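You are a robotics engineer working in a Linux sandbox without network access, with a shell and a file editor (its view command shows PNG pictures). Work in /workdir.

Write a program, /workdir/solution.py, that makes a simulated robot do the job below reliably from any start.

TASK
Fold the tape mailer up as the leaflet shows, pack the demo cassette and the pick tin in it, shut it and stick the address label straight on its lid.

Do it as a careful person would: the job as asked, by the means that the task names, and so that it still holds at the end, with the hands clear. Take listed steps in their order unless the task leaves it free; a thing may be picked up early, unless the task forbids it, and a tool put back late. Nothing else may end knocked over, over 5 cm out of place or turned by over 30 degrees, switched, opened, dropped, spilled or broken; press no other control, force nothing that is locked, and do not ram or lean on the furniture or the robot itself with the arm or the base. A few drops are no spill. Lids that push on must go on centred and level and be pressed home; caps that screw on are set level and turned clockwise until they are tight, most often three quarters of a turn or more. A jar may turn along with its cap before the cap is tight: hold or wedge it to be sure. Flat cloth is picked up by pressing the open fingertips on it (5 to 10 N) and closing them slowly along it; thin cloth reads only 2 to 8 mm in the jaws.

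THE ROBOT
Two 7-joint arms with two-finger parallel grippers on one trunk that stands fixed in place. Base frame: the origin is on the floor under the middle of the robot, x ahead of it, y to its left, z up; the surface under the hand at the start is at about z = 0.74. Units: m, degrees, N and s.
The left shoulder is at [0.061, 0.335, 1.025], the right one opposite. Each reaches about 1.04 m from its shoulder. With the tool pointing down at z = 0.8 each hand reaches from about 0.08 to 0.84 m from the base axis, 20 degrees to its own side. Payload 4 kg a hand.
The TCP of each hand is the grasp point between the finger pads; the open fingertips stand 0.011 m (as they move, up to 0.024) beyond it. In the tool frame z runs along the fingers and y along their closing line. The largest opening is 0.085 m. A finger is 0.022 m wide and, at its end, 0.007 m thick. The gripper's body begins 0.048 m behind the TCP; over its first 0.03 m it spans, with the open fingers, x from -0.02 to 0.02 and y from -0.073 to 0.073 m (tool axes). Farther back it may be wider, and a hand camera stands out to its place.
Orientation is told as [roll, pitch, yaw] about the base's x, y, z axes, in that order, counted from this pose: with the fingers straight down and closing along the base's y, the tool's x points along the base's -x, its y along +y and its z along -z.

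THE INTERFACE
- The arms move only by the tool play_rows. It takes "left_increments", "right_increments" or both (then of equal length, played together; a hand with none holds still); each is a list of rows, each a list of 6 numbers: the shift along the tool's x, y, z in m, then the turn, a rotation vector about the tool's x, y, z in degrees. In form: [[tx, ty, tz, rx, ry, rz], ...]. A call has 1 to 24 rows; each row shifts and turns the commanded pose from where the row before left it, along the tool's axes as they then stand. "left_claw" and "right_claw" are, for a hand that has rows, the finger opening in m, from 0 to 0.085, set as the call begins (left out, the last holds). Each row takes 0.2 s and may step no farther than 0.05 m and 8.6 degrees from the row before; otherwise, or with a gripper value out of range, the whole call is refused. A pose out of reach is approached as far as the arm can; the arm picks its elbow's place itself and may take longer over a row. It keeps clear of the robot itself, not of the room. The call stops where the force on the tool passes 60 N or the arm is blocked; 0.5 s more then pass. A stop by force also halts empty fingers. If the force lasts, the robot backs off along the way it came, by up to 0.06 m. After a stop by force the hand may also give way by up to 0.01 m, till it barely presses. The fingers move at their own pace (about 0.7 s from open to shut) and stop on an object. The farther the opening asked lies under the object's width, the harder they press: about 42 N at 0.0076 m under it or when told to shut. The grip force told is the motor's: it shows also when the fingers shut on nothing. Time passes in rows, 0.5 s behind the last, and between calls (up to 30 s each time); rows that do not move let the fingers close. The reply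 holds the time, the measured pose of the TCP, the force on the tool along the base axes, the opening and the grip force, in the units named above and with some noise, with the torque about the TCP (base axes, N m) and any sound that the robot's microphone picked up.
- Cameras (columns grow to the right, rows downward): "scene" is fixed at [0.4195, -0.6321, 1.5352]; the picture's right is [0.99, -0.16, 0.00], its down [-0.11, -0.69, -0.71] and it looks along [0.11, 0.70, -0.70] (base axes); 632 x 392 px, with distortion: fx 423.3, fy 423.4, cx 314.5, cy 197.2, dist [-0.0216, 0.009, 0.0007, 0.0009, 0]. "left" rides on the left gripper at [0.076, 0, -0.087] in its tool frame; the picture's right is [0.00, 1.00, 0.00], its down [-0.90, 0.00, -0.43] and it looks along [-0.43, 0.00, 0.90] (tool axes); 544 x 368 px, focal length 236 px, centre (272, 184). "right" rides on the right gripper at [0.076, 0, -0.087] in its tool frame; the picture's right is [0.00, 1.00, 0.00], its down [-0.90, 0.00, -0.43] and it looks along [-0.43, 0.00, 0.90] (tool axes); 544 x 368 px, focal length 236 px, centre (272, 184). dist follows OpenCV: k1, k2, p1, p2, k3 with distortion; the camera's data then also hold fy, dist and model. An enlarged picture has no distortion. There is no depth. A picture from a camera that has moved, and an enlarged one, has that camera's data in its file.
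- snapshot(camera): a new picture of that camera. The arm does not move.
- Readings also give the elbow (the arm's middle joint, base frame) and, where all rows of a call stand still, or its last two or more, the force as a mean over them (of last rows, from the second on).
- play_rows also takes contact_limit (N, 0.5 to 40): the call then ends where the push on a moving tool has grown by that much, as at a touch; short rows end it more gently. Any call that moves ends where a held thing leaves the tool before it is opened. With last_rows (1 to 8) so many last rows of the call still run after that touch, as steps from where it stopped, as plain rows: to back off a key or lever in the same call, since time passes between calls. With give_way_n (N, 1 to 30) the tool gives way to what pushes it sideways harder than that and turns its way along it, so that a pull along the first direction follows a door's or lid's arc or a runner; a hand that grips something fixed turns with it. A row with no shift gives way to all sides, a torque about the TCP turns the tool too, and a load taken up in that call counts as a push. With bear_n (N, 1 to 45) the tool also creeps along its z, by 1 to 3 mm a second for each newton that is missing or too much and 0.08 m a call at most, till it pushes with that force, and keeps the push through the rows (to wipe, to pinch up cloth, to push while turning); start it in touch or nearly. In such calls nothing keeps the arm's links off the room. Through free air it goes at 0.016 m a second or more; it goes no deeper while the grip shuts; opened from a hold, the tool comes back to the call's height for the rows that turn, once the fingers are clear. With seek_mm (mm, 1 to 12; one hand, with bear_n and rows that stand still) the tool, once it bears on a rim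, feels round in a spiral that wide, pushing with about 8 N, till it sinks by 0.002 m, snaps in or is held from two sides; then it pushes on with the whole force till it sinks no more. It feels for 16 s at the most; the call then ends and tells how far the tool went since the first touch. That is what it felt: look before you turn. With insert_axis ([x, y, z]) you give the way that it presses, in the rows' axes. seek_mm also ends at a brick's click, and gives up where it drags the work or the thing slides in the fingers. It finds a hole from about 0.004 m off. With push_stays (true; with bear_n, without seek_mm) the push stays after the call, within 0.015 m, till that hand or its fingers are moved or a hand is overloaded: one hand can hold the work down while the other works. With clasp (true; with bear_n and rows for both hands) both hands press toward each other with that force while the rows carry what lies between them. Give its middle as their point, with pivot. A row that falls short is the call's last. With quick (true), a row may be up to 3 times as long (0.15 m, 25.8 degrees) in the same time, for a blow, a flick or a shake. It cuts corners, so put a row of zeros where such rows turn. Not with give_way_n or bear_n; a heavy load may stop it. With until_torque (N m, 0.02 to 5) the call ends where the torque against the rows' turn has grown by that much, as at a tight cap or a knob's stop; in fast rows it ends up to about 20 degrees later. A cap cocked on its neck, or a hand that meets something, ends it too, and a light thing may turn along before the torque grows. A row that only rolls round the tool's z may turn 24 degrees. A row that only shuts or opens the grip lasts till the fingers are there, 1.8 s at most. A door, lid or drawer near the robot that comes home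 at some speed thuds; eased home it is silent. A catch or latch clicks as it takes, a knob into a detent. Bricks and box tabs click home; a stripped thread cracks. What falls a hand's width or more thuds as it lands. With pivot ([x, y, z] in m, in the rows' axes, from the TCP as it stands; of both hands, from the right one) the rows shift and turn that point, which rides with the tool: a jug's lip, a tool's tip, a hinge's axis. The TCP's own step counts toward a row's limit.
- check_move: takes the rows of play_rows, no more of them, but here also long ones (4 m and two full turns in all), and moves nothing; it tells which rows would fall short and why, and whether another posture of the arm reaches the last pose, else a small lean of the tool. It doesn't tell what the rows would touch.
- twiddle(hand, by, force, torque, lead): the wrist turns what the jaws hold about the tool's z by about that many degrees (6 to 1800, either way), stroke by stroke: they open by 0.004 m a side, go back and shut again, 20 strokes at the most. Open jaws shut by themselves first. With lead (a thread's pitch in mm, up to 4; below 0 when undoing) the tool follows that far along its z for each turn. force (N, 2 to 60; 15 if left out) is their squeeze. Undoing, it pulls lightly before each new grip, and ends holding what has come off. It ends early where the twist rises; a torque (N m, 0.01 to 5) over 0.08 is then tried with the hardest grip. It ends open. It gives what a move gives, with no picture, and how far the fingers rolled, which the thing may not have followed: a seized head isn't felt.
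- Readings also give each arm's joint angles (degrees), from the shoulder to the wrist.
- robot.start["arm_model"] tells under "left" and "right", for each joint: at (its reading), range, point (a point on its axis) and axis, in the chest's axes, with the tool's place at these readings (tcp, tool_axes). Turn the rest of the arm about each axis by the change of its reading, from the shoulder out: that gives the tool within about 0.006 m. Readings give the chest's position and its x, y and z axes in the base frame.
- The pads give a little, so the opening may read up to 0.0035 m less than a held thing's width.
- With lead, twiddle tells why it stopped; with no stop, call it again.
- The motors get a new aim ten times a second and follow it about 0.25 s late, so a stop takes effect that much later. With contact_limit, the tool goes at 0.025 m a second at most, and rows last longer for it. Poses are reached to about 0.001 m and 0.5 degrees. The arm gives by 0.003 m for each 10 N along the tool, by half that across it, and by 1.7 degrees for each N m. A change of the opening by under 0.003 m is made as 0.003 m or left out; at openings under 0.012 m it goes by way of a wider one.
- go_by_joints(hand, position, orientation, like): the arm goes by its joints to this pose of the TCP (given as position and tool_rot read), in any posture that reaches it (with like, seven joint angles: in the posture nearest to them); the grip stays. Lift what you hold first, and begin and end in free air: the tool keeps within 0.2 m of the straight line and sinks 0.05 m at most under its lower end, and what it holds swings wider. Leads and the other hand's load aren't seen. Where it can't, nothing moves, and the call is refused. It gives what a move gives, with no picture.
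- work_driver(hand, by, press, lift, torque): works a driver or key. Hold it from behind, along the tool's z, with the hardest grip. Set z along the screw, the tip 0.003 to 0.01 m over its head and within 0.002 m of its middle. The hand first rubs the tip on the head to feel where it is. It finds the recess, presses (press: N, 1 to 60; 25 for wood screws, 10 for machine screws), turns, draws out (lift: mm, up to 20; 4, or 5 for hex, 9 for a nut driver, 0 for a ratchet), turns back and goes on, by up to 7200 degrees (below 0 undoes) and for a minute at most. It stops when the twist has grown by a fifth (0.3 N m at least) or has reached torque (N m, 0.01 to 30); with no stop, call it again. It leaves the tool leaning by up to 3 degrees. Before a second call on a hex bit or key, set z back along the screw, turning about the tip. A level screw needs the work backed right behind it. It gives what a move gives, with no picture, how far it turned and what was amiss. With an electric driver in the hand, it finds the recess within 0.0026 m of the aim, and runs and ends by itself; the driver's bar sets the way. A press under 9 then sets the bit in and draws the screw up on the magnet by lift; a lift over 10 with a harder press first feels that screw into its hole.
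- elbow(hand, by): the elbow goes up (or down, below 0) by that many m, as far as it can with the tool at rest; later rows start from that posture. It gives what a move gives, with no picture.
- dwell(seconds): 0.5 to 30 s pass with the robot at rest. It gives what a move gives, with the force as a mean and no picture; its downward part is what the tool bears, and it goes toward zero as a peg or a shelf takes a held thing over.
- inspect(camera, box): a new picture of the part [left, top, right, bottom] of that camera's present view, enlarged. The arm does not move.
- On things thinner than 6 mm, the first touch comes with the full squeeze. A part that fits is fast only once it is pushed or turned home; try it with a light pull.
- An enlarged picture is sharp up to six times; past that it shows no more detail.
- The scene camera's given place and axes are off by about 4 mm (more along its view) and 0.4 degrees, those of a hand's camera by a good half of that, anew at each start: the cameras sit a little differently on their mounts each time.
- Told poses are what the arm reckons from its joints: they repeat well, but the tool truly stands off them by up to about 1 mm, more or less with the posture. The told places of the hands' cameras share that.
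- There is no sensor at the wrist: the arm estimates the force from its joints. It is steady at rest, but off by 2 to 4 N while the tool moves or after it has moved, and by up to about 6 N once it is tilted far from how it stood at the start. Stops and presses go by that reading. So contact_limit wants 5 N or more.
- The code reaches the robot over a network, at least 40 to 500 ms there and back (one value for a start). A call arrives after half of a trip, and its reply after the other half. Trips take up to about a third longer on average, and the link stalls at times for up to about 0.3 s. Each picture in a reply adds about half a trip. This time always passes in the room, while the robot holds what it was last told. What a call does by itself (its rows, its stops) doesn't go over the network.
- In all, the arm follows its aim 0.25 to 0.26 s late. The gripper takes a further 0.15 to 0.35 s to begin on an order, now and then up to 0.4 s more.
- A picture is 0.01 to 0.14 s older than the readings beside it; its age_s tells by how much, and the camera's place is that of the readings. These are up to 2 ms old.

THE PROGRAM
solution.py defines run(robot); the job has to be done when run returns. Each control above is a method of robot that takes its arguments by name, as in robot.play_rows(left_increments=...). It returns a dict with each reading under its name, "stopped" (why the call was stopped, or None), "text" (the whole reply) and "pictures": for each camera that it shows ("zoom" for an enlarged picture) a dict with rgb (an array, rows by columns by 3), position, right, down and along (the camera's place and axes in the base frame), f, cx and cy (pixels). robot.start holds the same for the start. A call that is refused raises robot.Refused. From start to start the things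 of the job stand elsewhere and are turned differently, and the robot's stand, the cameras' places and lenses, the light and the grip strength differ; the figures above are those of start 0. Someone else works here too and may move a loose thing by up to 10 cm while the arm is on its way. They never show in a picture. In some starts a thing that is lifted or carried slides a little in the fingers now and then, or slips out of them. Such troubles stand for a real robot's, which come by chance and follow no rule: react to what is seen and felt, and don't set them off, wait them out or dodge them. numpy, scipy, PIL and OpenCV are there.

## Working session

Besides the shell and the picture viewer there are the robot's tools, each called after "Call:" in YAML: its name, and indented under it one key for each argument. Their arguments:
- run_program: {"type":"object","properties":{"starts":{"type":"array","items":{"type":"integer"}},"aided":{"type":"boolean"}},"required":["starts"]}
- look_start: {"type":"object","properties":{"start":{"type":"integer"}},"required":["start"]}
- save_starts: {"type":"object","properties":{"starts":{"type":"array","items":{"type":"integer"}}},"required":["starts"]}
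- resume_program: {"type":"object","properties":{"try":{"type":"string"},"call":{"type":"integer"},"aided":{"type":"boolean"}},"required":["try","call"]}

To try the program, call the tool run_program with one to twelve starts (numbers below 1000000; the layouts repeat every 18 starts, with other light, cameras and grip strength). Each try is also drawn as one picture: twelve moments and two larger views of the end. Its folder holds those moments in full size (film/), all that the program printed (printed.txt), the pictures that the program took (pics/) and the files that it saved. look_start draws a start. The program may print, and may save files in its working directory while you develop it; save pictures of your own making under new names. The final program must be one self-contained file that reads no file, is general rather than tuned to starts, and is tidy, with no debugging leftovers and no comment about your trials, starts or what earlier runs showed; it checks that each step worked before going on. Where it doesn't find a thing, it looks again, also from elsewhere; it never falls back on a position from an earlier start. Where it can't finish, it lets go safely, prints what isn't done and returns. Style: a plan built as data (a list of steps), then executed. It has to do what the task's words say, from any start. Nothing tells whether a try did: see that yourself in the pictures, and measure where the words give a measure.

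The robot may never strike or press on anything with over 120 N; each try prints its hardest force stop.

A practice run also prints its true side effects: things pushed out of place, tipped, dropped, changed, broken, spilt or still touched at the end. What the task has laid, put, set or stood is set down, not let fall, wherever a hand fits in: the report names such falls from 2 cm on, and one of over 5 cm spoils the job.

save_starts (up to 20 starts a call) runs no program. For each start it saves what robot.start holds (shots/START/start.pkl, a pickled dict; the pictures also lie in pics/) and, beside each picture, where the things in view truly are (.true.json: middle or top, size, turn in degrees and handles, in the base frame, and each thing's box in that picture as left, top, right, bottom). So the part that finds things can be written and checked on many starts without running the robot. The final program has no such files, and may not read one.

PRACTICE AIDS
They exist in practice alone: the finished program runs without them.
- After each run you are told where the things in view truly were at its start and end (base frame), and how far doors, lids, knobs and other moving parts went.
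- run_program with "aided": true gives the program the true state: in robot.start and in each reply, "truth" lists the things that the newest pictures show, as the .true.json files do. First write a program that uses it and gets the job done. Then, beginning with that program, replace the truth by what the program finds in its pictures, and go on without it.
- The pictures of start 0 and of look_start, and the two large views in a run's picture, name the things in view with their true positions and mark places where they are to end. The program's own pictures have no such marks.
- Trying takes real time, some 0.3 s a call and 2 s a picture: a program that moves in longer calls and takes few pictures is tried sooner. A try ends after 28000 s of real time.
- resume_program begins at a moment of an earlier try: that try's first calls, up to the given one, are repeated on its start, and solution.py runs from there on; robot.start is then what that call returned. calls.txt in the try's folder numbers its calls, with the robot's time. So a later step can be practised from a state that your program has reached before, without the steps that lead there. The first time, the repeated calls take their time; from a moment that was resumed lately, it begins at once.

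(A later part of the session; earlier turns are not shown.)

```bash
cd /workdir/src; cat p5_motions.py
```

```text
# -------------------------------------------------------------------------------------- motions
# A motion takes the hands and the mailer's folds. Card springs back, so each fold is taken well
# past its place and held there for a moment.

GLANCE = 'look where the held mailer is'
FRONT = -Y
LID_TOP = 56.0


def lookout(hand, back=10):
    s = SIDE[hand]
    return tip_at((150 * s, back, 200), lean(28 * s), FRONT)


class Flap(namedtuple('Flap', 'hinge out length camera')):
    """A panel that is turned up about a hinge on the table; r runs outward from the hinge."""

    def place(self, r, z):
        return self.hinge + self.out * r + Z * z

    def pad(self, r, z):
        """The open jaws, with the pad of the outer finger here."""
        return tip_at(self.place(r, z), tilted(self.out, 10), self.camera, 30, self.out)

    def tip(self, r, z, tilt=15):
        return tip_at(self.place(r, z), tilted(self.out, tilt), self.camera)

    def behind(self, r, angle):
        """The shut fingertips behind the panel when it stands at this angle."""
        if angle < 100:
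            return self.tip(r * cos(angle) + 12, r * sin(angle), np.interp(angle, [50, 90], [18, 12]))
        return tip_against(self.place(r * cos(angle), CARD / 2 + r * sin(angle)), self.out * sin(angle) - Z * cos(angle),
                           tilted(self.out, 12), self.camera)


def front_flap(x, camera):
    return Flap(np.array([x, -49, 0]), -Y, 55.3, camera)


def tuck_flap(hand):
    return Flap(np.array([12 * SIDE[hand], 198.6, 0]), Y, 49, SIDE[hand] * X)


def hover(arms, folds, hand, flap):
    arms.go(hand, flap.pad(flap.length + 7, 130), gap=30, step=45)


def hold_down(arms, folds, hand, spot, up, camera=FRONT, height=110):
    """Press the card on the table with the shut fingertips."""
    on = tip_on(np.array([*spot, CARD]), Z, up, camera)
    arms.go(hand, on.shifted(Z * height), on.shifted(Z * 8), gap=0, step=45)
    arms.hold(hand, on, 15)


def hold_side(arms, folds, hand, height=110):
    hold_down(arms, folds, hand, (115 * SIDE[hand], -24), lean(45 * SIDE[hand]), height=height)


def tip_up(arms, hand, flap, push):
    """Push a pad against a flat panel's edge and lift it by friction, part of the way. Tells whether it came along."""
    length = flap.length
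    arms.go(hand, flap.pad(length + 8, 9))
    arms.go(hand, flap.pad(length + 7, -2), step=6)
    flap = flap._replace(hinge=flap.hinge + Z * np.clip(arms.give(hand)[2] - 3.5, -2, 1))
    arms.go(hand, flap.pad(length + 7, -0.5), flap.pad(length - 5, -0.5), step=4)
    flap = flap._replace(hinge=flap.hinge + flap.out * np.clip(arms.give(hand) @ flap.out - 3.4, -3, 3))
    arms.go(hand, *[flap.pad((length - push + less) * cos(angle), (length - push + less) * sin(angle) + min(angle / 10, 2) - 0.5)
                    for angle, less in ((2, 0), (6, 0), (10, 0), (15, 0), (21, 0), (28, 1), (35, 2), (43, 3))])
    came = arms.is_loaded(hand)
    arms.go(hand, flap.pad(length * cos(43) + 6, length * sin(43) + 3), flap.pad(length + 8, length * sin(43)))
    return came


def pry(arms, hand, flap, lifted):
    """Stand a flat panel up between the open jaws: tip it up, so that a finger gets under its edge."""
    length = flap.length
    arms.go(hand, flap.pad(length + 8, 110), flap.pad(length + 8, 39), gap=30, step=45)
    if lifted < 12 and not any(tip_up(arms, hand, flap, push) for push in (7.5, 9, 10)):
        raise Failed('the edge of the card did not come up')
    arms.go(hand, flap.pad(length + 8, 4),
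            *[flap.pad(length * cos(angle) - depth * sin(10), CARD / 2 + length * sin(angle) - depth * cos(10))
              for angle, depth in ((16, 10), (26, 9), (36, 8), (46, 8), (55, 8), (64, 10), (72, 15), (82, 24))])


def pry_front_wall(arms, folds, hand, flap):
    pry(arms, hand, flap, folds['front'])
    arms.go(hand, flap.pad(63, 64), flap.pad(63, 130))


def crease_front_wall(arms, folds, hand, flap):
    arms.go(hand, flap.tip(72, 130), flap.tip(72, 64), flap.tip(72, 13), gap=0)
    path = [flap.behind(45, angle) for angle in (30, 45, 60, 75, 90, 102, 116, 130, 142, 153)]
    arms.go(hand, *path)
    arms.wait(4)
    arms.go(hand, *path[-3:2:-1], flap.tip(30, 48), flap.tip(30, 130))


def lift_back_wall(arms, folds, hand):
    """Pry the tuck flap up as a handle and draw the lid and the back wall up by it."""
    holder, flap = OTHER[hand], tuck_flap(hand)

    def holding(angle):
        slope = 80 + 0.3 * max(0, angle - 60)
        reach = 150.3 * np.array([0, cos(angle), sin(angle)]) + 25 * np.array([0, cos(slope), sin(slope)])
        return tip_at(reach + (flap.hinge[0], 49, CARD / 2), tilted(Y, 90 - slope), flap.camera)

    pry(arms, hand, flap, folds['tuck'])
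    arms.go(hand, holding(0))
    arms.pinch(hand, 1, 4.5)
    arms.relax(holder)
    arms.go(holder, arms.here(holder).shifted(Z * 30), step=45)
    hold_side(arms, folds, holder, height=38)
    arms.go(hand, *map(holding, (4, 8, 14, 22, 30, 40, 50, 60, 70, 80, 90, 75, 60)))
    arms.go(hand, holding(60), holding(60), holding(60).backed(50), gap=40)


def crease_back_wall(arms, folds, hand):
    wall = Flap(49 * Y, Y, 198.6, SIDE[hand] * X)
    arms.go(hand, wall.tip(150, 205, 12), wall.tip(195, 150, 14), wall.tip(185, 70, 18), wall.tip(155, 50, 20), gap=0, step=40)
    path = [wall.behind(138, angle) for angle in (28, 40, 52, 64, 78, 90, 100, 110, 118)]
    path += [wall.behind(r, angle) for r, angle in ((120, 124), (95, 128), (70, 130), (46, 132), (46, 142), (46, 152))]
    arms.go(hand, *path)
    arms.wait(4)
    above = wall.tip(55, 230, 12)
    arms.go(hand, *path[-2:4:-1], wall.tip(45, 140, 12), above, above.shifted(SIDE[hand] * X * 130))


def fold_ear(arms, folds, hand, wall):
    """Sweep an ear in with the fingertips, low down, so that its wall stays up."""
    s, q = SIDE[hand], 1 if wall == 'back' else -1
    if folds[f'{hand} {wall} ear'] > 70:
        return

    def behind(angle, slope, r=31):
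        along, inward = np.array([0, q * cos(slope), sin(slope)]), np.array([0, -q * sin(slope), cos(slope)])
        point = (80 * s, 49 * q, CARD / 2) + along * 13 + (s * X * cos(angle) + inward * sin(angle)) * r
        return tip_against(point, s * X * sin(angle) - inward * cos(angle), lean(48 * s, -8) if q > 0 else lean(42 * s), FRONT)

    start, end = behind(-30, 86, 36), behind(60, 84)
    arms.go(hand, start.backed(60, 50), start.backed(50), start, gap=0, step=40)
    path = [behind(*place) for place in ((-10, 87, 36), (10, 90, 35), (30, 90, 33), (50, 90), (70, 89), (90, 88),
                                         (110, 86), (130, 84), (143, 82))]
    arms.go(hand, *path)
    arms.wait(3)
    arms.go(hand, path[6], path[5], end, end.backed(50), end.backed(60, 50))


def square_walls(arms, folds, hand):
    """Nudge the front and the back wall upright again, so that the ears lie under the side's top."""
    s = SIDE[hand]
    places = [(120, -20, 90, 0), (110, -95, 80, 0), (62, -95, 42, 0), (62, -58, 42, 0), (62, -95, 44, 0), (110, -95, 80, 0),
              (150, 0, 100, -10), (150, 115, 90, -10), (95, 115, 85, -10), (95, 57, 92, -5), (95, 95, 95, -10), (160, 95, 100, -10)]
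    arms.go(hand, *[tip_at((s * x, y, z), lean(42 * s, forward), FRONT) for x, y, z, forward in places], gap=0)


def roll_side(arms, folds, hand):
    """Raise a side by its inner wall and roll it over the ears, till it stands between the jaws."""
    s = SIDE[hand]
    out = s * X

    def holding(angle, slope):
        point = (s * (83.5 + 60 * cos(angle) + 35 * cos(slope)), -24, CARD / 2 + 60 * sin(angle) + 35 * sin(slope))
        return tip_at(point, tilted(out, 90 - slope), FRONT)

    def inner_pad(x, z, tilt):
        return tip_at((s * x, -2, z), tilted(out, tilt), FRONT, 45, -out)

    def over(r, angle):
        point = np.array([s * (82 + r * cos(angle)), 0, 56.7 + r * sin(angle)])
        return tip_against(point, out * sin(angle) - Z * cos(angle), tilted(out, 45), FRONT, 45, -out)

    def outer_pad(z, tilt, gap=45):
        return tip_at((85 * s, 0, z), lean(s * tilt, (tilt - 45) / 4.5), FRONT, gap, out)

    if folds[f'{hand} outer wall'] < 25:
        pry(arms, hand, Flap(np.array([143 * s, -24, 0]), out, 55, FRONT), folds[f'{hand} wall top'] + folds[f'{hand} inner wall'])
        arms.go(hand, holding(1, 80))
        arms.pinch(hand, 1, 4.5)
        arms.go(hand, *[holding(angle, 80 + 0.3 * angle) for angle in range(10, 81, 10)])
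        arms.go(hand, holding(70, 98), holding(58, 90), holding(48, 80), holding(45, 75).backed(40), gap=45)
    arms.go(hand, inner_pad(170, 115, 15), inner_pad(168, 68, 22), gap=45)
    arms.go(hand, *[inner_pad(93.5 + 95 * cos(angle), 95 * sin(angle), np.interp(angle, [45, 90], [22, 42]))
                    for angle in (54, 66, 78, 90, 100)])
    arms.go(hand, over(40, 130), over(36, 150), over(32, 170))
    arms.go(hand, outer_pad(25, 45), outer_pad(21, 35), outer_pad(19, 24))
    arms.go(hand, *[outer_pad(21, 10, 26)] * 2, gap=26)


def click_side(arms, folds, hand):
    """Squeeze a rolled side while the other hand presses on its top, till its tab clicks into the base."""
    s, presser = SIDE[hand], OTHER[hand]

    def astride(x):
        return tip_at((s * x, -19, 37), lean(0, -31), FRONT)

    def on_top(x, z, forward=13):
        return tip_on(np.array([s * x, 13, z]), Z, lean(-48 * s, -forward), FRONT)

    arms.go(hand, tip_at((72 * s, -4, 28), lean(0, -12), FRONT), astride(71), gap=28)
    arms.go(hand, *[astride(76)] * 3, gap=15)
    if presser in arms.gripping:
        arms.let_go(presser, 50)
        arms.go(presser, tip_on(np.array([-40 * s, 0, 100]), Z, lean(-30 * s, -20), FRONT), on_top(-10, 85, 20), gap=0, step=40)
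    else:
        arms.relax(presser)
        arms.go(presser, on_top(-10, 50, 15), step=40)
    arms.go(presser, on_top(40, 76, 17), on_top(85.5, 72), on_top(85.5, 66), step=40)
    arms.clicked = False
    for x in (85.5, 84, 82.5, 86.5):
        arms.go(presser, on_top(x, 65))
        arms.press(presser, on_top(x, 59), 15, creep=0.35, step=5)
        for middle, gap in ((78.5, 5), (77, 14), (78.5, 5), (78, 22), (77, 13)):
            if not arms.clicked:
                arms.go(hand, *[astride(middle)] * 3, gap=gap)
        arms.relax(presser)
        if arms.clicked:
            break
    arms.go(presser, on_top(x, 68), on_top(60, 70, 17), on_top(0, 80, 24), on_top(-80, 100, 24))
    arms.go(hand, *[astride(80)] * 3, astride(80).backed(70), gap=25)


Grip = namedtuple('Grip', 'hand way_in gap widths')


def front_wall_grips(folds):
    y = -49 - 35 * cos(folds['front'])
    return [Grip(hand, [tip_at((24, *place), Z, camera) for place in ((y - 25, 150), (y - 25, 70), (y - 3, 66), (y + 2, 26), (-49, 26))],
                 35, (1, 4.5)) for hand in SIDE for camera in (X, -X)]


def side_wall_grip(hand):
    astride = tip_at((80.4 * SIDE[hand], -14, 33), lean(0, -16), FRONT)
    return Grip(hand, [astride.backed(90), astride.backed(35), astride], 32, (7.5, 13))


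def take(arms, grip):
    arms.go(grip.hand, *grip.way_in, gap=grip.gap, step=40)
    arms.pinch(grip.hand, *grip.widths)


def hold_side_wall(arms, folds, hand):
    take(arms, side_wall_grip(hand))
    arms.press(hand, arms.here(hand), 6, step=5)


def lay_cassette(arms, folds, hand, camera):
    """The fingers do not fit beside a flat cassette: stand it against the back wall and lower it on one pad."""
    def holding(tilt, forward=0, rise=0):
        point = (0, 46 - 8.5 * cos(tilt) - 57 * sin(tilt) - forward, CARD + 8.5 * sin(tilt) + 57 * cos(tilt) + rise)
        return tip_at(point, tilted(FRONT, tilt), camera, 17)

    def propping(slope, depth, tilt):
        point = (0, 43.5 - 17 * sin(slope) - 70 * cos(slope) + depth * sin(tilt), CARD + 70 * sin(slope) - depth * cos(tilt))
        return tip_at(point, tilted(FRONT, tilt), camera, 40, FRONT)

    above = holding(10, 85, 120)
    arms.go(hand, above.shifted(SIDE[hand] * X * 170), above, holding(26, 25, 75), step=35)
    arms.expect_width(hand, 14, 20)
    arms.go(hand, holding(26, 14, 35), holding(26, 3, 10))
    arms.go(hand, holding(26), step=8)
    arms.jaws(hand, 40)
    arms.go(hand, *[propping(*place) for place in ((52, 12, 24), (42, 11, 21), (34, 10, 18), (27, 9, 16), (27, -12, 16))], step=8)
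    arms.go(hand, propping(27, -100, 16), step=40)


def lay_tin(arms, folds, hand):
    """Set the tin on the cassette."""
    width = 58 if arms.width(hand) > 49 else 40

    def holding(y, z):
        return tip_at((0, y, z), lean(0, -12), FRONT, width)

    arms.go(hand, holding(-50, 150).shifted(SIDE[hand] * X * 170), holding(-40, 110), step=35)
    arms.expect_width(hand, width - 4, width + 3)
    arms.go(hand, holding(-10, 70), holding(2, 34))
    arms.go(hand, holding(2, 25.5), step=6)
    arms.jaws(hand, width + 12)
    arms.go(hand, holding(-8, 70), holding(-40, 130), step=40)


def fold_wing(arms, folds, hand):
    s = SIDE[hand]

    def behind(angle):
        point = np.array([s * (72.5 + 33 * cos(angle)), 50.3 - 33 * sin(angle), 93])
        return tip_against(point, np.array([s * sin(angle), cos(angle), 0]), lean(45 * s, -np.interp(angle, [60, 130], [0, 16])), FRONT)

    arms.go(hand, behind(-18).backed(60, 60), behind(-18).backed(50), behind(-18), gap=0, step=40)
    arms.go(hand, *map(behind, (-5, 8, 20, 35, 50, 70, 90, 110, 130, 150)))
    arms.wait(3)
    arms.go(hand, *map(behind, (125, 100, 75)), behind(70).backed(50), behind(70).backed(60, 50))


def hold_corner(arms, folds, hand):
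    """Hold the tray by the outer corner of a side wall, clear of the lid."""
    out = SIDE[hand] * X
    on = tip_at(out * 81.5 + Z * 55.5, tilted(out, 55), FRONT, 30, -out)
    arms.go(hand, on.backed(50, 30), on.shifted(Z * 8), gap=30, step=45)
    arms.press(hand, on, 11, creep=0.35, step=6)


def on_lid(x, closed, r):
    """The point r up the lid, and its outer normal, when it has closed by this angle."""
    return np.array([x, 48.4 - r * sin(closed), 56.6 + r * cos(closed)]), np.array([0, cos(closed), sin(closed)])


def on_tuck(x, closed, angle, r):
    slope = closed + angle
    return on_lid(x, closed, 95)[0] + r * np.array([0, -sin(slope), cos(slope)]), np.array([0, cos(slope), sin(slope)])


def fold_tuck(arms, folds, hand):
    """Bend the tuck flap down by its edge; a push on its face would fold the lid instead."""
    x, closed = 10 * SIDE[hand], folds['back'] + folds['lid'] - 90

    def on_edge(angle, closed=-1, rise=0):
        return tip_at(on_tuck(x, closed, angle - closed, 48.6)[0] + Z * (rise - 1), Z, FRONT)

    start = closed + folds['tuck']
    arms.go(hand, on_edge(start, closed, 45), on_edge(start, closed, 9), gap=0, step=40)
    arms.go(hand, on_edge(start, closed), *[on_edge(angle, np.interp(angle, [start, 90], [closed, -1]))
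                                            for angle in np.linspace(start + 6, 90, 6)], step=8)
    arms.go(hand, *[tip_against(*on_tuck(x, -1, angle, 40), Z, FRONT) for angle in (103, 118)], step=8)
    arms.wait(2)
    arms.go(hand, on_edge(90), on_edge(60), tip_at((x, 10, 225), Z, FRONT), step=20)


def close_lid(arms, folds, hand):
    """With one finger before the tuck flap and one behind the lid, bring the flap down inside the front wall."""
    s = SIDE[hand]
    x, camera = -15 * s, s * X

    def before_tuck(closed, angle, r, tilt, gap=40):
        return tip_against(*on_tuck(x, closed, angle, r), tilted(FRONT, tilt), camera, gap, FRONT)

    def round_both(closed, gap, angle=116, r=35):
        (point, normal), (corner, outward) = on_tuck(x, closed, angle, r), on_lid(x, closed, 95)
        pad = point + normal * CARD / 2 - corner
        tilt = next(tilt for tilt in np.arange(-45, 50, 0.5) if (pad + gap * np.array([0, cos(tilt), sin(tilt)])) @ outward > CARD / 2)
        return before_tuck(closed, angle, r, tilt, gap)

    def behind_lid(closed, r, tilt):
        return tip_against(*on_lid(x, closed, r), tilted(FRONT, tilt), camera, 58, Y)

    start = before_tuck(0, 52, 39, -22)
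    arms.go(hand, start.shifted(Z * 45), start, gap=40, step=40)
    arms.go(hand, before_tuck(1, 70, 39, -26), before_tuck(2, 86, 38, -30), before_tuck(2, 100, 37, -33),
            *[round_both(closed, 40) for closed in (2, 10, 19, 28)], step=15)
    arms.go(hand, *[round_both(closed, 49) for closed in (31, 38, 45)], gap=49, step=15)
    arms.go(hand, round_both(48, 58), round_both(55, 58, 116, 34), round_both(62, 58, 114, 33), round_both(68, 58, 111, 31),
            gap=58, step=12)
    arms.go(hand, behind_lid(70, 49, 0), behind_lid(74, 59, -10), behind_lid(81, 67, -14), behind_lid(93, 71, -14), step=15)
    arms.go(hand, behind_lid(92, 71, -14).shifted(Z * 40), step=15)


def press_home(arms, folds, hand):
    """Press the lid down at its front, and level the top of the side wall."""
    s = SIDE[hand]
    for x, y in ((0, -34), (83 * s, 0)):
        above = tip_at((x, y, LID_TOP + 12), Z, s * X)
        arms.go(hand, above.shifted(Z * 18), above, gap=0)
        arms.press(hand, above.shifted(Z * -12), 6, creep=0.35, step=6)
        arms.relax(hand)
    arms.go(hand, above.shifted(Z * 60))


LABEL_CORNER = np.array([28, -19, 0])
LABEL_PLACE = Frame(20, 0, LID_TOP, 180)       # as the leaflet shows it


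def label_grip(azimuth):
    """The level hand at the label's free corner, in the label's frame."""
    return tip_at(LABEL_CORNER, level(azimuth), level(azimuth + 90))


def tipped(grip, pitch, roll, rise=0, pivot=LABEL_CORNER):
    """The hand when it has pitched the label about its short side and rolled it about its long one."""
    tip = turn(-Y, pitch) @ turn(-X, roll)
    return Pose(pivot + tip @ (grip.at - pivot) + Z * rise, tip @ grip.axes)


def peel_label(arms, hand, grip):
    """Pinch the corner that stands off the feeder and peel the label up."""
    arms.go(hand, tip_at((60, -80, 60), tilted((1, -0.5, 0), 60), np.array([0.3, 1, 1])),
            tipped(grip, 12, 10, 40).backed(30), tipped(grip, 4, 10).backed(30), gap=20, step=40)
    arms.go(hand, tipped(grip, 4, 10), step=10)
    arms.pinch(hand, 0, 2)
    arms.go(hand, tipped(grip, 4, 18, 8), tipped(grip, 4, 22, 20), tipped(grip, 4, 15, 40), step=4)
    arms.go(hand, tipped(grip, 10, 0, 65), step=25)


def lay_label(arms, folds, hand, grip):
    """Set the label's far end on the lid, pin it there with the other hand and draw the fingers out from under it."""
    pin = OTHER[hand]

    def laying(rise):
        return LABEL_PLACE.pose(tipped(grip, 26, 0, rise, pivot=-40 * X))

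    def pinning(rise):
        return tip_on(np.array([52, 0, LID_TOP + rise]), Z, lean(25), FRONT)

    arms.go(hand, laying(50), laying(15), step=25)
    arms.go(hand, laying(-1), step=4)
    arms.go(pin, pinning(40), pinning(8), gap=0)
    arms.go(pin, pinning(-2), step=3)
    arms.jaws(hand, 14)
    arms.go(hand, laying(-1).backed(30), step=4)
    arms.go(hand, laying(60).backed(100))
    arms.go(pin, pinning(30), step=10)


def press_label(arms, folds, hand):
    """Dab the label down all over; a wipe would drag the box."""
    dabs = [tip_on(LABEL_PLACE.points([x, y, rise]), Z, lean(8 * SIDE[hand]), FRONT)
            for x in (-28, 0, 28) for y in (0, -17, 17) for rise in (6, -3, -3, 6)]
    arms.go(hand, dabs[0].shifted(Z * 25), gap=0)
    arms.go(hand, *dabs, step=10)
```

```bash
cd /workdir/src; cat p6_job.py
```

```text
# ------------------------------------------------------------------------------------------ job

SPOTS = np.arange(50, 131, 8), np.arange(400, 760, 12), np.arange(-240, 300, 12)      # yaws, xs, ys
SLIDE_COST = 0.25


class Job:
    """What is known of the table and the mailer, and the ways to find out more."""

    def __init__(self, robot):
        self.robot, self.arms = robot, Arms(robot)
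        self.mounts = {hand: np.zeros(6) for hand in SIDE}
        self.folds = dict.fromkeys(HINGES, 0.0)
        self.tints, self.things, self.ratings, self.views = {}, {}, {}, []
        self.mailer = self.room = None

    def view(self, hand):
        pieces = [piece @ pose.axes.T + pose.at for name, pose in zip(SIDE, map(self.arms.measured, SIDE))
                  for piece in hand_pieces(round(self.arms.width(name)))]
        view = View(hand, self.robot.snapshot(camera=hand)['pictures'][hand], self.mounts[hand], pieces)
        return view.balance(self.tints[hand]) if self.tints else view

    def views_from(self, poses, frame=BASE):
        """Take the hands to these poses in free air, and take a picture with each."""
        self.arms.frame = frame
        self.arms.move({hand: [pose, pose] for hand, pose in poses.items()}, dict.fromkeys(poses, 0), 45)
        self.arms.take_stock(poses)
        self.arms.frame = self.mailer
        return [self.view(hand) for hand in poses]

    def views_of_mailer(self, back):
        yaw = self.mailer.yaw if self.faces_robot() else 90
        return self.views_from({hand: lookout(hand, back) for hand in SIDE}, Frame(*self.mailer.origin, yaw))

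    def faces_robot(self):
        return abs(wrap(self.mailer.yaw - 90)) < 45

    def believe(self, values):
        self.mailer, self.folds = unpack(values)
        self.arms.frame = self.mailer

    def spread(self, shift, changed=()):
        return np.array([shift, shift, 0.01, shift / 2] + [10 if hinge in changed else 3 if self.folds[hinge] > 10 else 1.5
                                                           for hinge in HINGES])

    def look(self, hoped=None):
        """Find the mailer and its folds again; hoped tells the folds that may have changed."""
        hoped, self.views = hoped or {}, []
        for back in (10, 90, -60):
            self.views += self.views_of_mailer(back)
            if hoped and len(self.views) < 4:
                continue
            folding = [(4 + HINGES.index(hinge), np.arange(-10, 121, 8) - angle) for hinge, angle in hoped.items()]
            nudged = [(0, (-6, -4, -2, 2, 4, 6)), (1, (-6, -4, -2, 2, 4, 6)), (3, (-4, -2, 2, 4))]
            moved = [(0, np.arange(-112, 113, 8)), (1, np.arange(-112, 113, 8)), (3, np.arange(-32, 33, 4))]
            for options in (folding[:1] + nudged + folding, 3 * moved + nudged + folding):
                start = cover_card(self.views, pack(self.mailer, {**self.folds, **hoped}), options)
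                values, _, agreeing = fit_mailer(self.views, start, self.spread(10, hoped))
                if agreeing > 0.6:
                    return self.believe(values)
        raise Failed('the mailer was not made out')

    def glance(self):
        """See how a holding hand has shifted the mailer, without moving."""
        before = pack(self.mailer, self.folds)
        values, _, agreeing = fit_mailer([self.view(hand) for hand in SIDE], before, self.spread(3))
        if agreeing < 0.4 or np.linalg.norm(values[:2] - before[:2]) > 8:
            raise Failed('the mailer is not where it was')
        self.believe(values)

    def locate(self, thing, hand):
        """Look down on a thing where it was last seen, and from higher up if it is not there."""
        (x, y, _), yaw = self.things[thing].origin, self.things[thing].yaw
        for height, span in ((195, 125), (300, 250)):
            views = []
            for aside in (-40, 40):
                views += self.views_from({hand: tip_at((x - 50, y + aside, self.room.table + height), lean(-20), X)})
            top, contrast = find_thing(views, thing, self.room.table, (x, y), span)
            if contrast > 0.28:
                self.things[thing] = Frame(*top.origin, yaw + wrap(2 * (top.yaw - yaw)) / 2)
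                return self.things[thing]
        raise Failed(f'the {thing.name} was not found')

    def withdraw(self, all_hands=False):
        """Let go, the holding hand last."""
        arms = self.arms
        for hand in sorted(SIDE, key=lambda hand: hand in arms.pressing):
            if hand in arms.pressing or hand in arms.gripping or (all_hands and arms.aim[hand].at[2] < TABLE_HEIGHT + 215):
                arms.let_go(hand)

    def play(self, motions):
        self.arms.frame = self.mailer
        for motion in motions:
            if motion is GLANCE:
                self.glance()
            else:
                motion(self.arms, self.folds)

    def cost(self, rehearsal):
        (x, y, _), yaw = self.mailer.origin, self.mailer.yaw
        return self.room.costs(rehearsal, [yaw], [x], [y]).item()

    def easiest(self, ways):
        """Of several lists of motions, the one that keeps farthest from every limit where the mailer lies."""
        if len(ways) == 1:
            return ways[0]
        start = {hand: self.mailer.local(pose) for hand, pose in self.arms.aim.items()}
        alone = {motion: self.cost(Rehearsal([motion], self.folds, start)) for motion in filter(callable, set().union(*ways))}
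        costs = np.array([sum(alone.get(motion, 0) for motion in way) for way in ways])
        tried = set()
        while (best := int(np.argmin(costs))) not in tried:
            tried.add(best)
            together = Rehearsal(ways[best], self.folds, start)
            costs[best] += dread(together.apart() - 8, 8) + dread(together.abreast(self.mailer) - 100, 40)
        return ways[best]

    def rehearse(self, steps):
        """Rate every spot on the table for each of these steps."""
        folds = dict(self.folds)
        for step in steps:
            rehearsal = Rehearsal(step.ways[0], folds, {hand: lookout(hand) for hand in SIDE})
            self.ratings[step] = rehearsal, self.room.costs(rehearsal, *SPOTS) + ((SPOTS[0] - 90) / 120)[:, None, None] ** 2
            folds.update({hinge: hoped for hinge, (hoped, _) in step.result.items()})

    def make_room(self, step):
        """Slide the mailer to the best spot for this step and those that follow, if that is worth it."""
        steps = PLAN[PLAN.index(step):]
        self.rehearse(steps[:1] if self.ratings else steps)
        ahead, here, elsewhere = 0, 0, 0
        for later in reversed(steps):
            rehearsal, costs = self.ratings[later]
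            ahead = costs + np.minimum(ahead, elsewhere)
            here = self.cost(rehearsal) + min(here, elsewhere)
            elsewhere = ahead.min() + SLIDE_COST if later.slide else np.inf
        if here > elsewhere or not self.faces_robot():
            yaw, x, y = (grid[k] for grid, k in zip(SPOTS, np.unravel_index(np.argmin(ahead), ahead.shape)))
            self.slide(Frame(x, y, self.room.table, yaw))

    def slide(self, goal):
        """Draw the mailer over the table by a wall, with a new grip where the arm's reach ends."""
        arms = self.arms
        for _ in range(4):
            grips = [side_wall_grip(hand) for hand in SIDE if self.folds[f'{hand} outer wall'] > 75] or front_wall_grips(self.folds)
            held = grips[0].way_in[-1]
            cloud = underside(np.vstack([mailer_rims(BASE, self.folds)[0], hand_cloud(0) @ held.axes.T + held.at]), 14)
            path = self.room.route(self.mailer, goal, cloud, held.at)

            def in_reach(grip):
                margins = np.minimum.accumulate([ease(grip.hand, frame.pose(grip.way_in[-1])) for frame in path])
                return np.sum(margins > 0), margins[-1]

            grip = max(grips, key=in_reach)
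            path, idle = path[:max(in_reach(grip)[0], 2)], OTHER[grip.hand]
            aside = SIDE[idle] * (max(SIDE[idle] * frame.origin[1] for frame in path) + 300)
            arms.frame = BASE
            arms.go(idle, tip_at((430, aside, self.room.table + 240), Z, X), step=45)
            arms.frame = self.mailer
            take(arms, grip)
            arms.frame = BASE
            arms.go(grip.hand, *[frame.pose(grip.way_in[-1].shifted(Z * 0.6)) for frame in path[1:]], step=22)
            self.believe(pack(path[-1], self.folds))
            arms.go(grip.hand, *[grip.way_in[-1]] * 3, *grip.way_in[-2::-1], gap=grip.gap, step=40)
            self.look()
            if np.linalg.norm(self.mailer.origin - goal.origin) < 12 and abs(wrap(self.mailer.yaw - goal.yaw)) < 8:
                return
        raise Failed('the mailer could not be slid into place')


# ---------------------------------------------------------------------------------------- steps
# A step has a name, an attempt at it, and a check that looks whether it is done.

class Survey:
    name = 'find the things on the table'

    def attempt(self, job):
        joints = {hand: job.arms.reading[f'{hand}_joint angles'][6] for hand in SIDE}
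        wound = {hand: -SIDE[hand] * np.sign(joint) * (abs(joint) > 90) for hand, joint in joints.items()}
        views = []
        for x, y, azimuth, leaning in ((400, 230, 172, 0), (430, 200, 90, 0), (440, 170, 0, 0), (600, 330, 0, -25)):
            views += job.views_from({hand: tip_at((x, y * s, TABLE_HEIGHT + 320), lean(leaning), level(wound[hand] * azimuth))
                                     for hand, s in SIDE.items()})
        job.tints = {hand: table_tint([view for view in views if view.hand == hand]) for hand in SIDE}
        views = [view.balance(job.tints[view.hand]) for view in views]
        job.mailer = find_flat(views, looks_like_card, [panel.outline for panel in PANELS.values()], [TABLE_HEIGHT],
                               ((330, 820), (-350, 400)), 5, range(0, 360, 4))[0]
        views += job.views_of_mailer(10)
        values, _, agreeing = fit_mailer(views, pack(job.mailer, job.folds), np.array([20, 20, 3, 10] + [0.3] * len(HINGES)), job.mounts)
        if agreeing < 0.6:
            raise Failed('the flat mailer was not found')
        job.believe(values)
        table = job.mailer.origin[2]
        tin = find_thing(views, TIN, table, (600, 0), 520)[0]
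        cassette = find_thing(views, CASSETTE, table, tin.origin, 170)[0]
        label = facing_feeder(views, find_thing(views, LABEL, table, (500, -300), 280)[0])
        job.things = {TIN: tin, CASSETTE: cassette, LABEL: label}
        job.room = Room(views, job.mailer, [(tin, TIN.size), (cassette, (121, 17)), (label, LABEL.size),
                                            (Frame(*label.points(Y * 55), label.yaw), (120, 118))])

    def done(self, job):
        return job.room is not None


def facing_feeder(views, label):
    """The label's frame, turned so that the dark feeder lies toward its y."""
    patch = block((-30, 0, 30), (45, 65, 85), [0])

    def shade(frame):
        return np.median(np.concatenate([sample(view.pale, pixels)[sample(view.seen, pixels) > 0.9] for view in views
                                         for pixels in [view.project(frame.points(patch))]] + [[1]]))

    return min((Frame(*label.origin, label.yaw + half) for half in (0, 180)), key=shade)


class Fold:
    """ways: lists of motions, of which the easiest is played. result: for each hinge, the angle hoped
    for and the least that will do. slide: whether the mailer can be slid to a better spot first."""

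    def __init__(self, name, ways, result, slide=True):
        self.name, self.ways, self.result, self.slide = name, ways, result, slide

    def attempt(self, job):
        if self.slide:
            job.make_room(self)
        job.play(job.easiest(self.ways))

    def done(self, job):
        job.look({hinge: hoped for hinge, (hoped, _) in self.result.items()})
        return all(job.folds[hinge] >= least for hinge, (_, least) in self.result.items())


def shows(job, looks, size, frame):
    """The share of a level patch that looks so in the newest pictures."""
    patch = frame.points(block(*(np.linspace(-half, half, 9) for half in np.divide(size, 2)), [0]))
    return (sum(sample((looks(view) > 0) * view.seen, view.project(patch)).sum() for view in job.views)
            / max(sum(sample(view.seen, view.project(patch)).sum() for view in job.views), 1))


class Pack:
    """Take a thing from above and lay it in the tray."""

    hand, slide, result = 'left', True, {}

    def attempt(self, job):
        arms = job.arms
        job.make_room(self)
        for _ in range(3):
            top = job.locate(self.thing, self.hand)
            grasp, width = max(self.grasps(top), key=lambda option: min(ease(self.hand, option[0]), 80) - option[1] / 2)
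            arms.frame = BASE
            high = grasp.shifted(Z * (job.room.table + 205 - grasp.at[2]))
            arms.go(self.hand, high, *[grasp.shifted(Z * 45)] * 2, gap=min(85, width + 33), step=40)
            now, contrast = fit_top([job.view(self.hand)], self.thing.looks, self.thing.size, top, 0.3)
            if contrast > 0.15 and np.linalg.norm(now.origin - top.origin) < 7:
                break
            arms.go(self.hand, high)
        else:
            raise Failed(f'the {self.thing.name} does not stay in its place')
        arms.go(self.hand, grasp, step=20)
        arms.pinch(self.hand, width - 4, width + 3)
        arms.go(self.hand, grasp.shifted(Z * 8), grasp.shifted(Z * 20), high)
        arms.expect_width(self.hand, width - 4, width + 3)
        try:
            job.play(job.easiest(self.ways))
        except Failed:
            if self.hand in arms.gripping and arms.width(self.hand) > 10:
                arms.go(self.hand, arms.here(self.hand).shifted(Z * (high.at[2] - arms.aim[self.hand].at[2])))
                arms.frame = BASE
                arms.go(self.hand, high, grasp.shifted(Z * 20))
                arms.go(self.hand, grasp, step=8)
            raise

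    def done(self, job):
        job.look()
        return self.is_inside(job)


class PackCassette(Pack):
    name, thing = 'pack the cassette', CASSETTE
    ways = [[partial(lay_cassette, hand='left', camera=camera)] for camera in (-X, X)]

    def grasps(self, top):
        return [(top.pose(tip_at(-13 * Z, Z, camera, 17)), 17) for camera in (X, -X)]

    def is_inside(self, job):
        return shows(job, lambda view: -view.card, (70, 40), Frame(*job.mailer.points((0, 8, 20)), job.mailer.yaw)) > 0.4


class PackTin(Pack):
    name, thing = 'pack the pick tin', TIN
    ways = [[partial(lay_tin, hand='left')]]

    def grasps(self, top):
        return [(top.pose(tip_at(-12 * Z, tilted(level(azimuth), 12), level(azimuth), width)), width)
                for azimuth, width in ((0, 40), (90, 58), (180, 40), (270, 58))]

    def is_inside(self, job):
        return shows(job, looks_orange, (40, 40), Frame(*job.mailer.points((0, 2, 38)), job.mailer.yaw)) > 0.3


class StickLabel:
    name, hand, slide, result = 'stick the label on', 'right', False, {}
    ways = [[partial(lay_label, hand='right', grip=label_grip(-8)), partial(press_label, hand='left')]]

    def attempt(self, job):
        arms, hand = job.arms, self.hand
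        arms.frame = job.locate(LABEL, hand)
        grip = max(map(label_grip, (-8, -20, -32)), key=lambda grip: min(ease(hand, arms.frame.pose(grip)), 130))
        peel_label(arms, hand, grip)
        arms.frame = job.mailer
        held = LABEL_PLACE.pose(grip).shifted(Z * 75)
        arms.go(hand, held)
        expected = Frame(*job.mailer.points(LABEL_PLACE.origin + Z * 75), job.mailer.yaw + LABEL_PLACE.yaw)
        views = [job.views_from({OTHER[hand]: lookout(OTHER[hand], back)}, job.mailer)[0] for back in (90, 10)]
        label, contrast = fit_top(views, LABEL.looks, LABEL.size, expected, 1)
        if contrast < 0.3:
            raise Failed('the label is not in the fingers')
        grip = Frame(*label.origin[:2], expected.origin[2], label.yaw).local(job.mailer.pose(held))
        job.play([partial(lay_label, hand=hand, grip=grip), partial(press_label, hand=OTHER[hand])])

    def done(self, job):
        job.look()
        place = Frame(*job.mailer.points(LABEL_PLACE.origin), job.mailer.yaw)
        label, contrast = fit_top(job.views, LABEL.looks, LABEL.size, place, 1)
        return contrast > 0.4 and abs(wrap(label.yaw - place.yaw)) < 5


# ----------------------------------------------------------------------------------------- plan

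def front_wall_ways(motion, behind):
    """The blank lies at any angle, so either hand may work on any part of the wall, and the other may lean any way behind it."""
    ways = []
    for hand in SIDE:
        holds = {x: [partial(hold_down, hand=OTHER[hand], spot=(x, behind), up=tilted(level(azimuth), 40), camera=level(azimuth + turned))
                     for azimuth in range(15, 166, 25) for turned in (90, 0, -90)] for x in (-45, 0, 45)}
        for x, camera in itertools.product((-62, -24, 24, 62), (X, -X)):
            work = [partial(hover, hand=hand, flap=front_flap(x, camera)), GLANCE, partial(motion, hand=hand, flap=front_flap(x, camera))]
            ways += [[hold] + work for spot in holds if abs(spot - x) < 30 for hold in holds[spot]]
    return ways


def back_wall_steps(hand):
    s = SIDE[hand]
    lift = [partial(hold_down, hand=OTHER[hand], spot=(-24 * s, 168), up=lean(-40 * s, -12)),
            partial(hover, hand=hand, flap=tuck_flap(hand)), GLANCE, partial(lift_back_wall, hand=hand)]
    crease = [partial(hold_side, hand=OTHER[hand]), partial(crease_back_wall, hand=hand)]
    return [Fold('lift the back wall', [lift], {'back': (38, 18), 'tuck': (55, -20), 'lid': (3, -20)}),
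            Fold('stand the back wall up', [crease], {'back': (84, 78), 'tuck': (25, -20), 'lid': (0, -20)})]


def side_steps(hand, hold, after_ears=()):
    ears = [hold, GLANCE] + [partial(fold_ear, hand=hand, wall=wall) for wall in ('front', 'back')] + list(after_ears)
    roll = [hold, GLANCE, partial(roll_side, hand=hand), partial(click_side, hand=hand)]
    return [Fold(f'turn the {hand} ears in', [ears], {f'{hand} {wall} ear': (81, 60) for wall in ('front', 'back')}),
            Fold(f'roll the {hand} side over its ears', [roll],
                 {f'{hand} outer wall': (90, 82), f'{hand} wall top': (89, 0), f'{hand} inner wall': (91, 0)})]


def wing_step(hand):
    motions = [partial(hold_side_wall, hand=OTHER[hand]), GLANCE, partial(fold_wing, hand=hand)]
    return Fold(f'turn the {hand} wing in', [motions], {f'{hand} wing': (86, 75)})


HOLD_CORNER = [partial(hold_corner, hand='left'), GLANCE]

PLAN = [
    Survey(),
    Fold('lift the front wall', front_wall_ways(pry_front_wall, 0), {'front': (42, 28)}, slide=False),
    Fold('stand the front wall up', front_wall_ways(crease_front_wall, 34), {'front': (86, 78)}, slide=False),
    *back_wall_steps('right'),
    *side_steps('left', partial(hold_down, hand='right', spot=(-20, -8), up=lean(-38, -10)), [partial(square_walls, hand='left')]),
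    *side_steps('right', partial(hold_side_wall, hand='left')),
    PackCassette(),
    PackTin(),
    wing_step('left'),
    wing_step('right'),
    Fold('bend the tuck flap', [HOLD_CORNER + [partial(fold_tuck, hand='right')]], {'tuck': (66, 55)}),
    Fold('shut the lid', [HOLD_CORNER + [partial(close_lid, hand='right'), partial(press_home, hand='right')]],
         {'lid': (90, 80), 'tuck': (88, 0)}),
    StickLabel(),
]
ATTEMPTS = 3


def carry_out(job, step):
    for _ in range(ATTEMPTS):
        try:
            step.attempt(job)
            job.withdraw()
        except Failed as trouble:
            print(f'{step.name}: {trouble}')
            job.withdraw(all_hands=True)
        if step.done(job):
            return
    raise Failed(f'it did not work in {ATTEMPTS} attempts')


def run(robot):
    job = Job(robot)
    for k, step in enumerate(PLAN):
        try:
            carry_out(job, step)
        except (Failed, robot.Refused) as trouble:
            with contextlib.suppress(Failed, robot.Refused):
                job.withdraw(all_hands=True)
            print(f'Gave up ({trouble}). Not done:', '; '.join(left.name for left in PLAN[k:]))
            return
    print('The mailer is folded, packed, shut and labelled.')
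```

```bash
cd /workdir; cat dev/L dev/S; ls runs | tail -8; for s in 38 41; do echo == $s; cat runs/076_start$s/log.txt | cut -c1-200; done
```

```text
#!/bin/bash
# logs of the newest run_program call
n=$(ls -td /workdir/runs/*|head -1|xargs basename|cut -d_ -f1)
for d in $(ls -dv /workdir/runs/${1:-$n}_*); do echo "== $(basename $d)"; cut -c1-230 $d/log.txt; done
#!/bin/bash
# short logs: S [runno] [start]
n=$(ls -td /workdir/runs/*|head -1|xargs basename|cut -d_ -f1)
for d in $(ls -dv /workdir/runs/${1:-$n}_start${2:-*}); do echo "== $(basename $d)"; python3 - $d/log.txt <<'P'
import sys,re
out=''
for l in open(sys.argv[1]):
    l=re.sub(' +',' ',l.strip()).replace('[ ','[').replace(' ]',']')
    if l.startswith('STEP'): w=l.split(); out+='\n%s@%s'%(w[1],w[-2]); continue
    if l.startswith('give'): out+=' g'+l[7:] if '-v' in sys.argv else ''; continue
    if l.startswith(('glance','width','hold','survey')): continue
    if l.startswith('play'): c=float(l.split()[-1]); out+=' COST%.1f'%c if c>.6 else ''; continue
    if l.startswith('look'):
        q=float(re.search(r' q([\d.]+)',l)[1]); f=[x for x in re.findall(r'\S+=\S+',l) if not re.search('top|inner',x) and not(re.search(r'E=-?[012]/',x))]
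        f=[x for x in f if not re.match(r'[LR]\w+E=\d+/(8[4-9]|9.)',x)]
        out+=' <'+('q%.2f '%q if q<.7 else '')+' '.join(x.replace('/?','') for x in f)+'>'; continue
    if l.startswith('slide'): out+=' >'+str([round(float(x)) for x in re.findall(r'-?[\d.]+',l)][:2]+[round(float(l.split()[-1]))]); continue
    if l.startswith('TEXT'): out+=' '+('click' if 'heard: click' in l else 'left-tool' if 'held thing' in l else '!'+l[5:130]); continue
    if l.startswith('find'): out+=' '+re.sub(r'#\d+ (pick |address )?','-',re.sub(r'\[[^]]*\] -?\d+ err','',l)); continue
    out+=' | '+l[:110]
print(out.strip())
P
done
074_start41
074_start44
074_start49
075_start41
076_start38
076_start41
076_start44
076_start49
== 38
STEP 0 find the things on the table call 0 t=0/0
  find#1 pick tin 0.57 [496.2 444.9 769.1] 123 err [-0.2 -0.2 -0.9] 0.0
  find#2 cassette 0.70 [557.1 480.3 821.1] 123 err [-4.8 -0.6 -0.9] 0.4
  find#3 address label 0.71 [ 497.3 -213.2  815.6] 82 err [ 0.8 -0.1 -0.4] -0.4
  survey#4 c15 q0.93 (472 203 -119) err [-0.3 -0.6] -0.1 
  edge 303.0 table 740.1
STEP 1 lift the front wall call 15 t=19/38
  play c15 cost 0.63
   hold r F [-0.5  0.1 16.1] aim off [  7.1  -1.5 -15. ]
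  glance#5 c21 q0.84 (472 202 -119) err [-0.3 -0.1] 0.1 
   give l [ 0.2 -1.8  3.1]
   give l [ 0.2 -3.7  2.2]
   give l [ 0.1 -1.  -0.1]
   give l [ 0.1 -1.9  3.1]
   give l [-0.4 -4.9  2.2]
   give l [ 0.4 -1.5  0.1]
   give l [ 0.1 -2.5  3.2]
   give l [-0.2 -4.6  1.9]
   give l [-0.6 -1.8 -0.5]
PRINT lift the front wall: the edge of the card did not come up
  look#6 c46 q0.90 (473 202 -119) err [-1.   0.2] -0.0 front=-1/0
  play c46 cost 0.63
   hold r F [-0.1 -0.  16.7] aim off [  8.   -1.4 -15. ]
  glance#7 c52 q0.81 (473 201 -119) err [-0.9  1. ] 0.2 
   give l [ 1.2 -0.4  3.6]
   give l [ 0.4 -3.7  1.6]
   give l [ 0.8 -0.7 -0. ]
   give l [ 0.6 -0.4  3.6]
   give l [ 0.8 -2.7  1.7]
   give l [ 1.  -0.8  0.3]
   give l [ 0.9 -0.7  3.4]
   give l [ 0.9 -2.4  2. ]
   give l [ 0.7 -3.9 -1.8]
  look#8 c78 q0.91 (475 200 -119) err [-0.6 -0.5] 0.0 front=17/17
  play c78 cost 0.39
   hold r F [ 0.3  1.  14. ] aim off [  6.6   0.4 -15. ]
  glance#9 c84 q0.83 (475 200 -119) err [-0.6 -0.1] 0.2 
  look#10 c95 q0.90 (475 200 -119) err [-0.7 -0.3] 0.0 front=40/39
STEP 2 stand the front wall up call 95 t=150/291
  play c95 cost 1.21
   hold r F [ 0.5  0.7 17.4] aim off [  7.3  -0.7 -15. ]
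  glance#11 c101 q0.74 (475 199 -119) err [-0.5  0.3] 0.0 
  look#12 c113 q0.81 (475 199 -119) err [-0.6  0.2] -0.2 front=74/74 LfrontE=-0/-12 RfrontE=-0/-12
  play c113 cost 1.15
   hold r F [-0.6  0.1 18. ] aim off [  7.3  -1.5 -15. ]
  glance#13 c119 q0.71 (476 199 -119) err [-0.5  0.5] -0.1 RfrontE=-0/-12
  look#14 c131 q0.80 (476 199 -119) err [-0.3 -0.5] -0.3 front=74/75 LfrontE=-0/-14 RfrontE=-0/-14
  play c131 cost 1.13
   hold r F [-0.7 -0.  15.4] aim off [  7.9  -1.3 -15. ]
  glance#15 c137 q0.71 (476 199 -119) err [0.2 0.1] 0.0 RfrontE=-0/-14
  look#16 c149 q0.81 (476 199 -119) err [-0.3 -0.2] -0.3 front=74/74 LfrontE=-0/-15 RfrontE=-0/-15
PRINT Gave up (it did not work in 3 attempts). Not done: stand the front wall up; lift the back wall; stand the back wall up; turn the left ears in; roll the left side over its ears; turn the right ea
END call 149 real 524
== 41
STEP 0 find the things on the table call 0 t=0/0
  find#1 pick tin 0.53 [462.2 455.  769.1] 64 err [-1.3 -1.9  0.1] 0.2
  find#2 cassette 0.70 [521.7 420.7 821.1] 64 err [-6.7 -0.7  0.1] 0.2
  find#3 address label 0.64 [ 521.2 -270.8  816.6] 121 err [-0.3  1.1  0.6] 0.2
  survey#4 c15 q0.96 (489 197 -128) err [0.9 0.3] -0.4 
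  edge 303.0 table 740.2
STEP 1 lift the front wall call 15 t=18/37
  play c15 cost 0.61
   hold r F [-2.   0.4 15.8] aim off [  9.    0.3 -15. ]
  glance#5 c21 q0.89 (489 197 -128) err [0.6 0.1] -0.3 
   give l [ 0.4 -0.6  3.3]
   give l [ 0.2 -3.6  1.9]
   give l [0.5 0.1 0.5]
   give l [ 0.3 -1.   3.4]
   give l [ 0.4 -2.3  1.8]
   give l [ 0.6 -0.9 -0.4]
   give l [ 0.3 -1.6  3.1]
   give l [-0.1 -3.1  2.1]
   give l [ 0.6 -1.2 -0.8]
PRINT lift the front wall: the edge of the card did not come up
  look#6 c46 q0.94 (491 194 -129) err [1.  0.4] 0.2 front=-1/0
  play c46 cost 0.60
   hold r F [ 0.4 -0.6 16.3] aim off [  7.9  -0.2 -15. ]
  glance#7 c52 q0.86 (491 194 -129) err [0.8 0.4] 0.3 
   give l [ 0.6 -0.7  3.4]
   give l [ 0.1 -3.8  1.7]
   give l [ 0.3 -1.   0.5]
   give l [ 0.5 -1.   3.4]
   give l [-0.3 -2.6  1.9]
   give l [ 0.1 -1.  -0. ]
   give l [ 0.2 -1.5  3.3]
   give l [-0.2 -2.6  2.2]
   give l [ 0.7 -1.4 -0.1]
PRINT lift the front wall: the edge of the card did not come up
  look#8 c77 q0.93 (492 192 -129) err [1.5 0.1] -0.2 front=3/3
  play c77 cost 0.60
   hold r F [-0.   0.6 16.7] aim off [  9.    0.4 -15. ]
  glance#9 c83 q0.87 (493 192 -129) err [0.8 0.3] -0.2 
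   give l [ 0.6 -1.   3.3]
   give l [ 0.3 -4.   2. ]
   give l [ 0.5 -0.1  0.1]
   give l [ 0.6 -1.   3.5]
   give l [ 0.2 -2.1  1.9]
   give l [ 1.  -2.9 -2.2]
  look#10 c104 q0.90 (493 189 -130) err [1.6 0.5] 0.4 front=38/38
STEP 2 stand the front wall up call 104 t=168/314
  play c104 cost 0.42
   hold r F [-1.7  0.5 15.8] aim off [  7.9  -0.  -15. ]
  glance#11 c110 q0.81 (494 190 -130) err [1.1 0.8] 0.4 
  look#12 c122 q0.80 (494 189 -130) err [0.7 0.3] -0.0 front=75/74 LfrontE=0/-12 RfrontE=0/-12
  play c122 cost 0.26
   hold r F [-1.6  0.4 17.6] aim off [  8.1  -0.6 -15. ]
  glance#13 c128 q0.74 (494 189 -130) err [0.3 0.6] -0.0 RfrontE=0/-12
  look#14 c140 q0.79 (494 189 -130) err [1.3 0.6] -0.2 front=76/75 LfrontE=0/-16 RfrontE=0/-16
  play c140 cost 0.26
   hold r F [-0.4 -0.6 16.3] aim off [  6.3  -1.4 -15. ]
  glance#15 c146 q0.61 (494 189 -130) err [1.  0.9] -0.2 RfrontE=0/-16
  look#16 c158 q0.79 (494 188 -130) err [0.7 0.2] -0.3 front=75/74 LfrontE=1/-16 RfrontE=0/-16
PRINT Gave up (it did not work in 3 attempts). Not done: stand the front wall up; lift the back wall; stand the back wall up; turn the left ears in; roll the left side over its ears; turn the right ea
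END call 158 real 534
```

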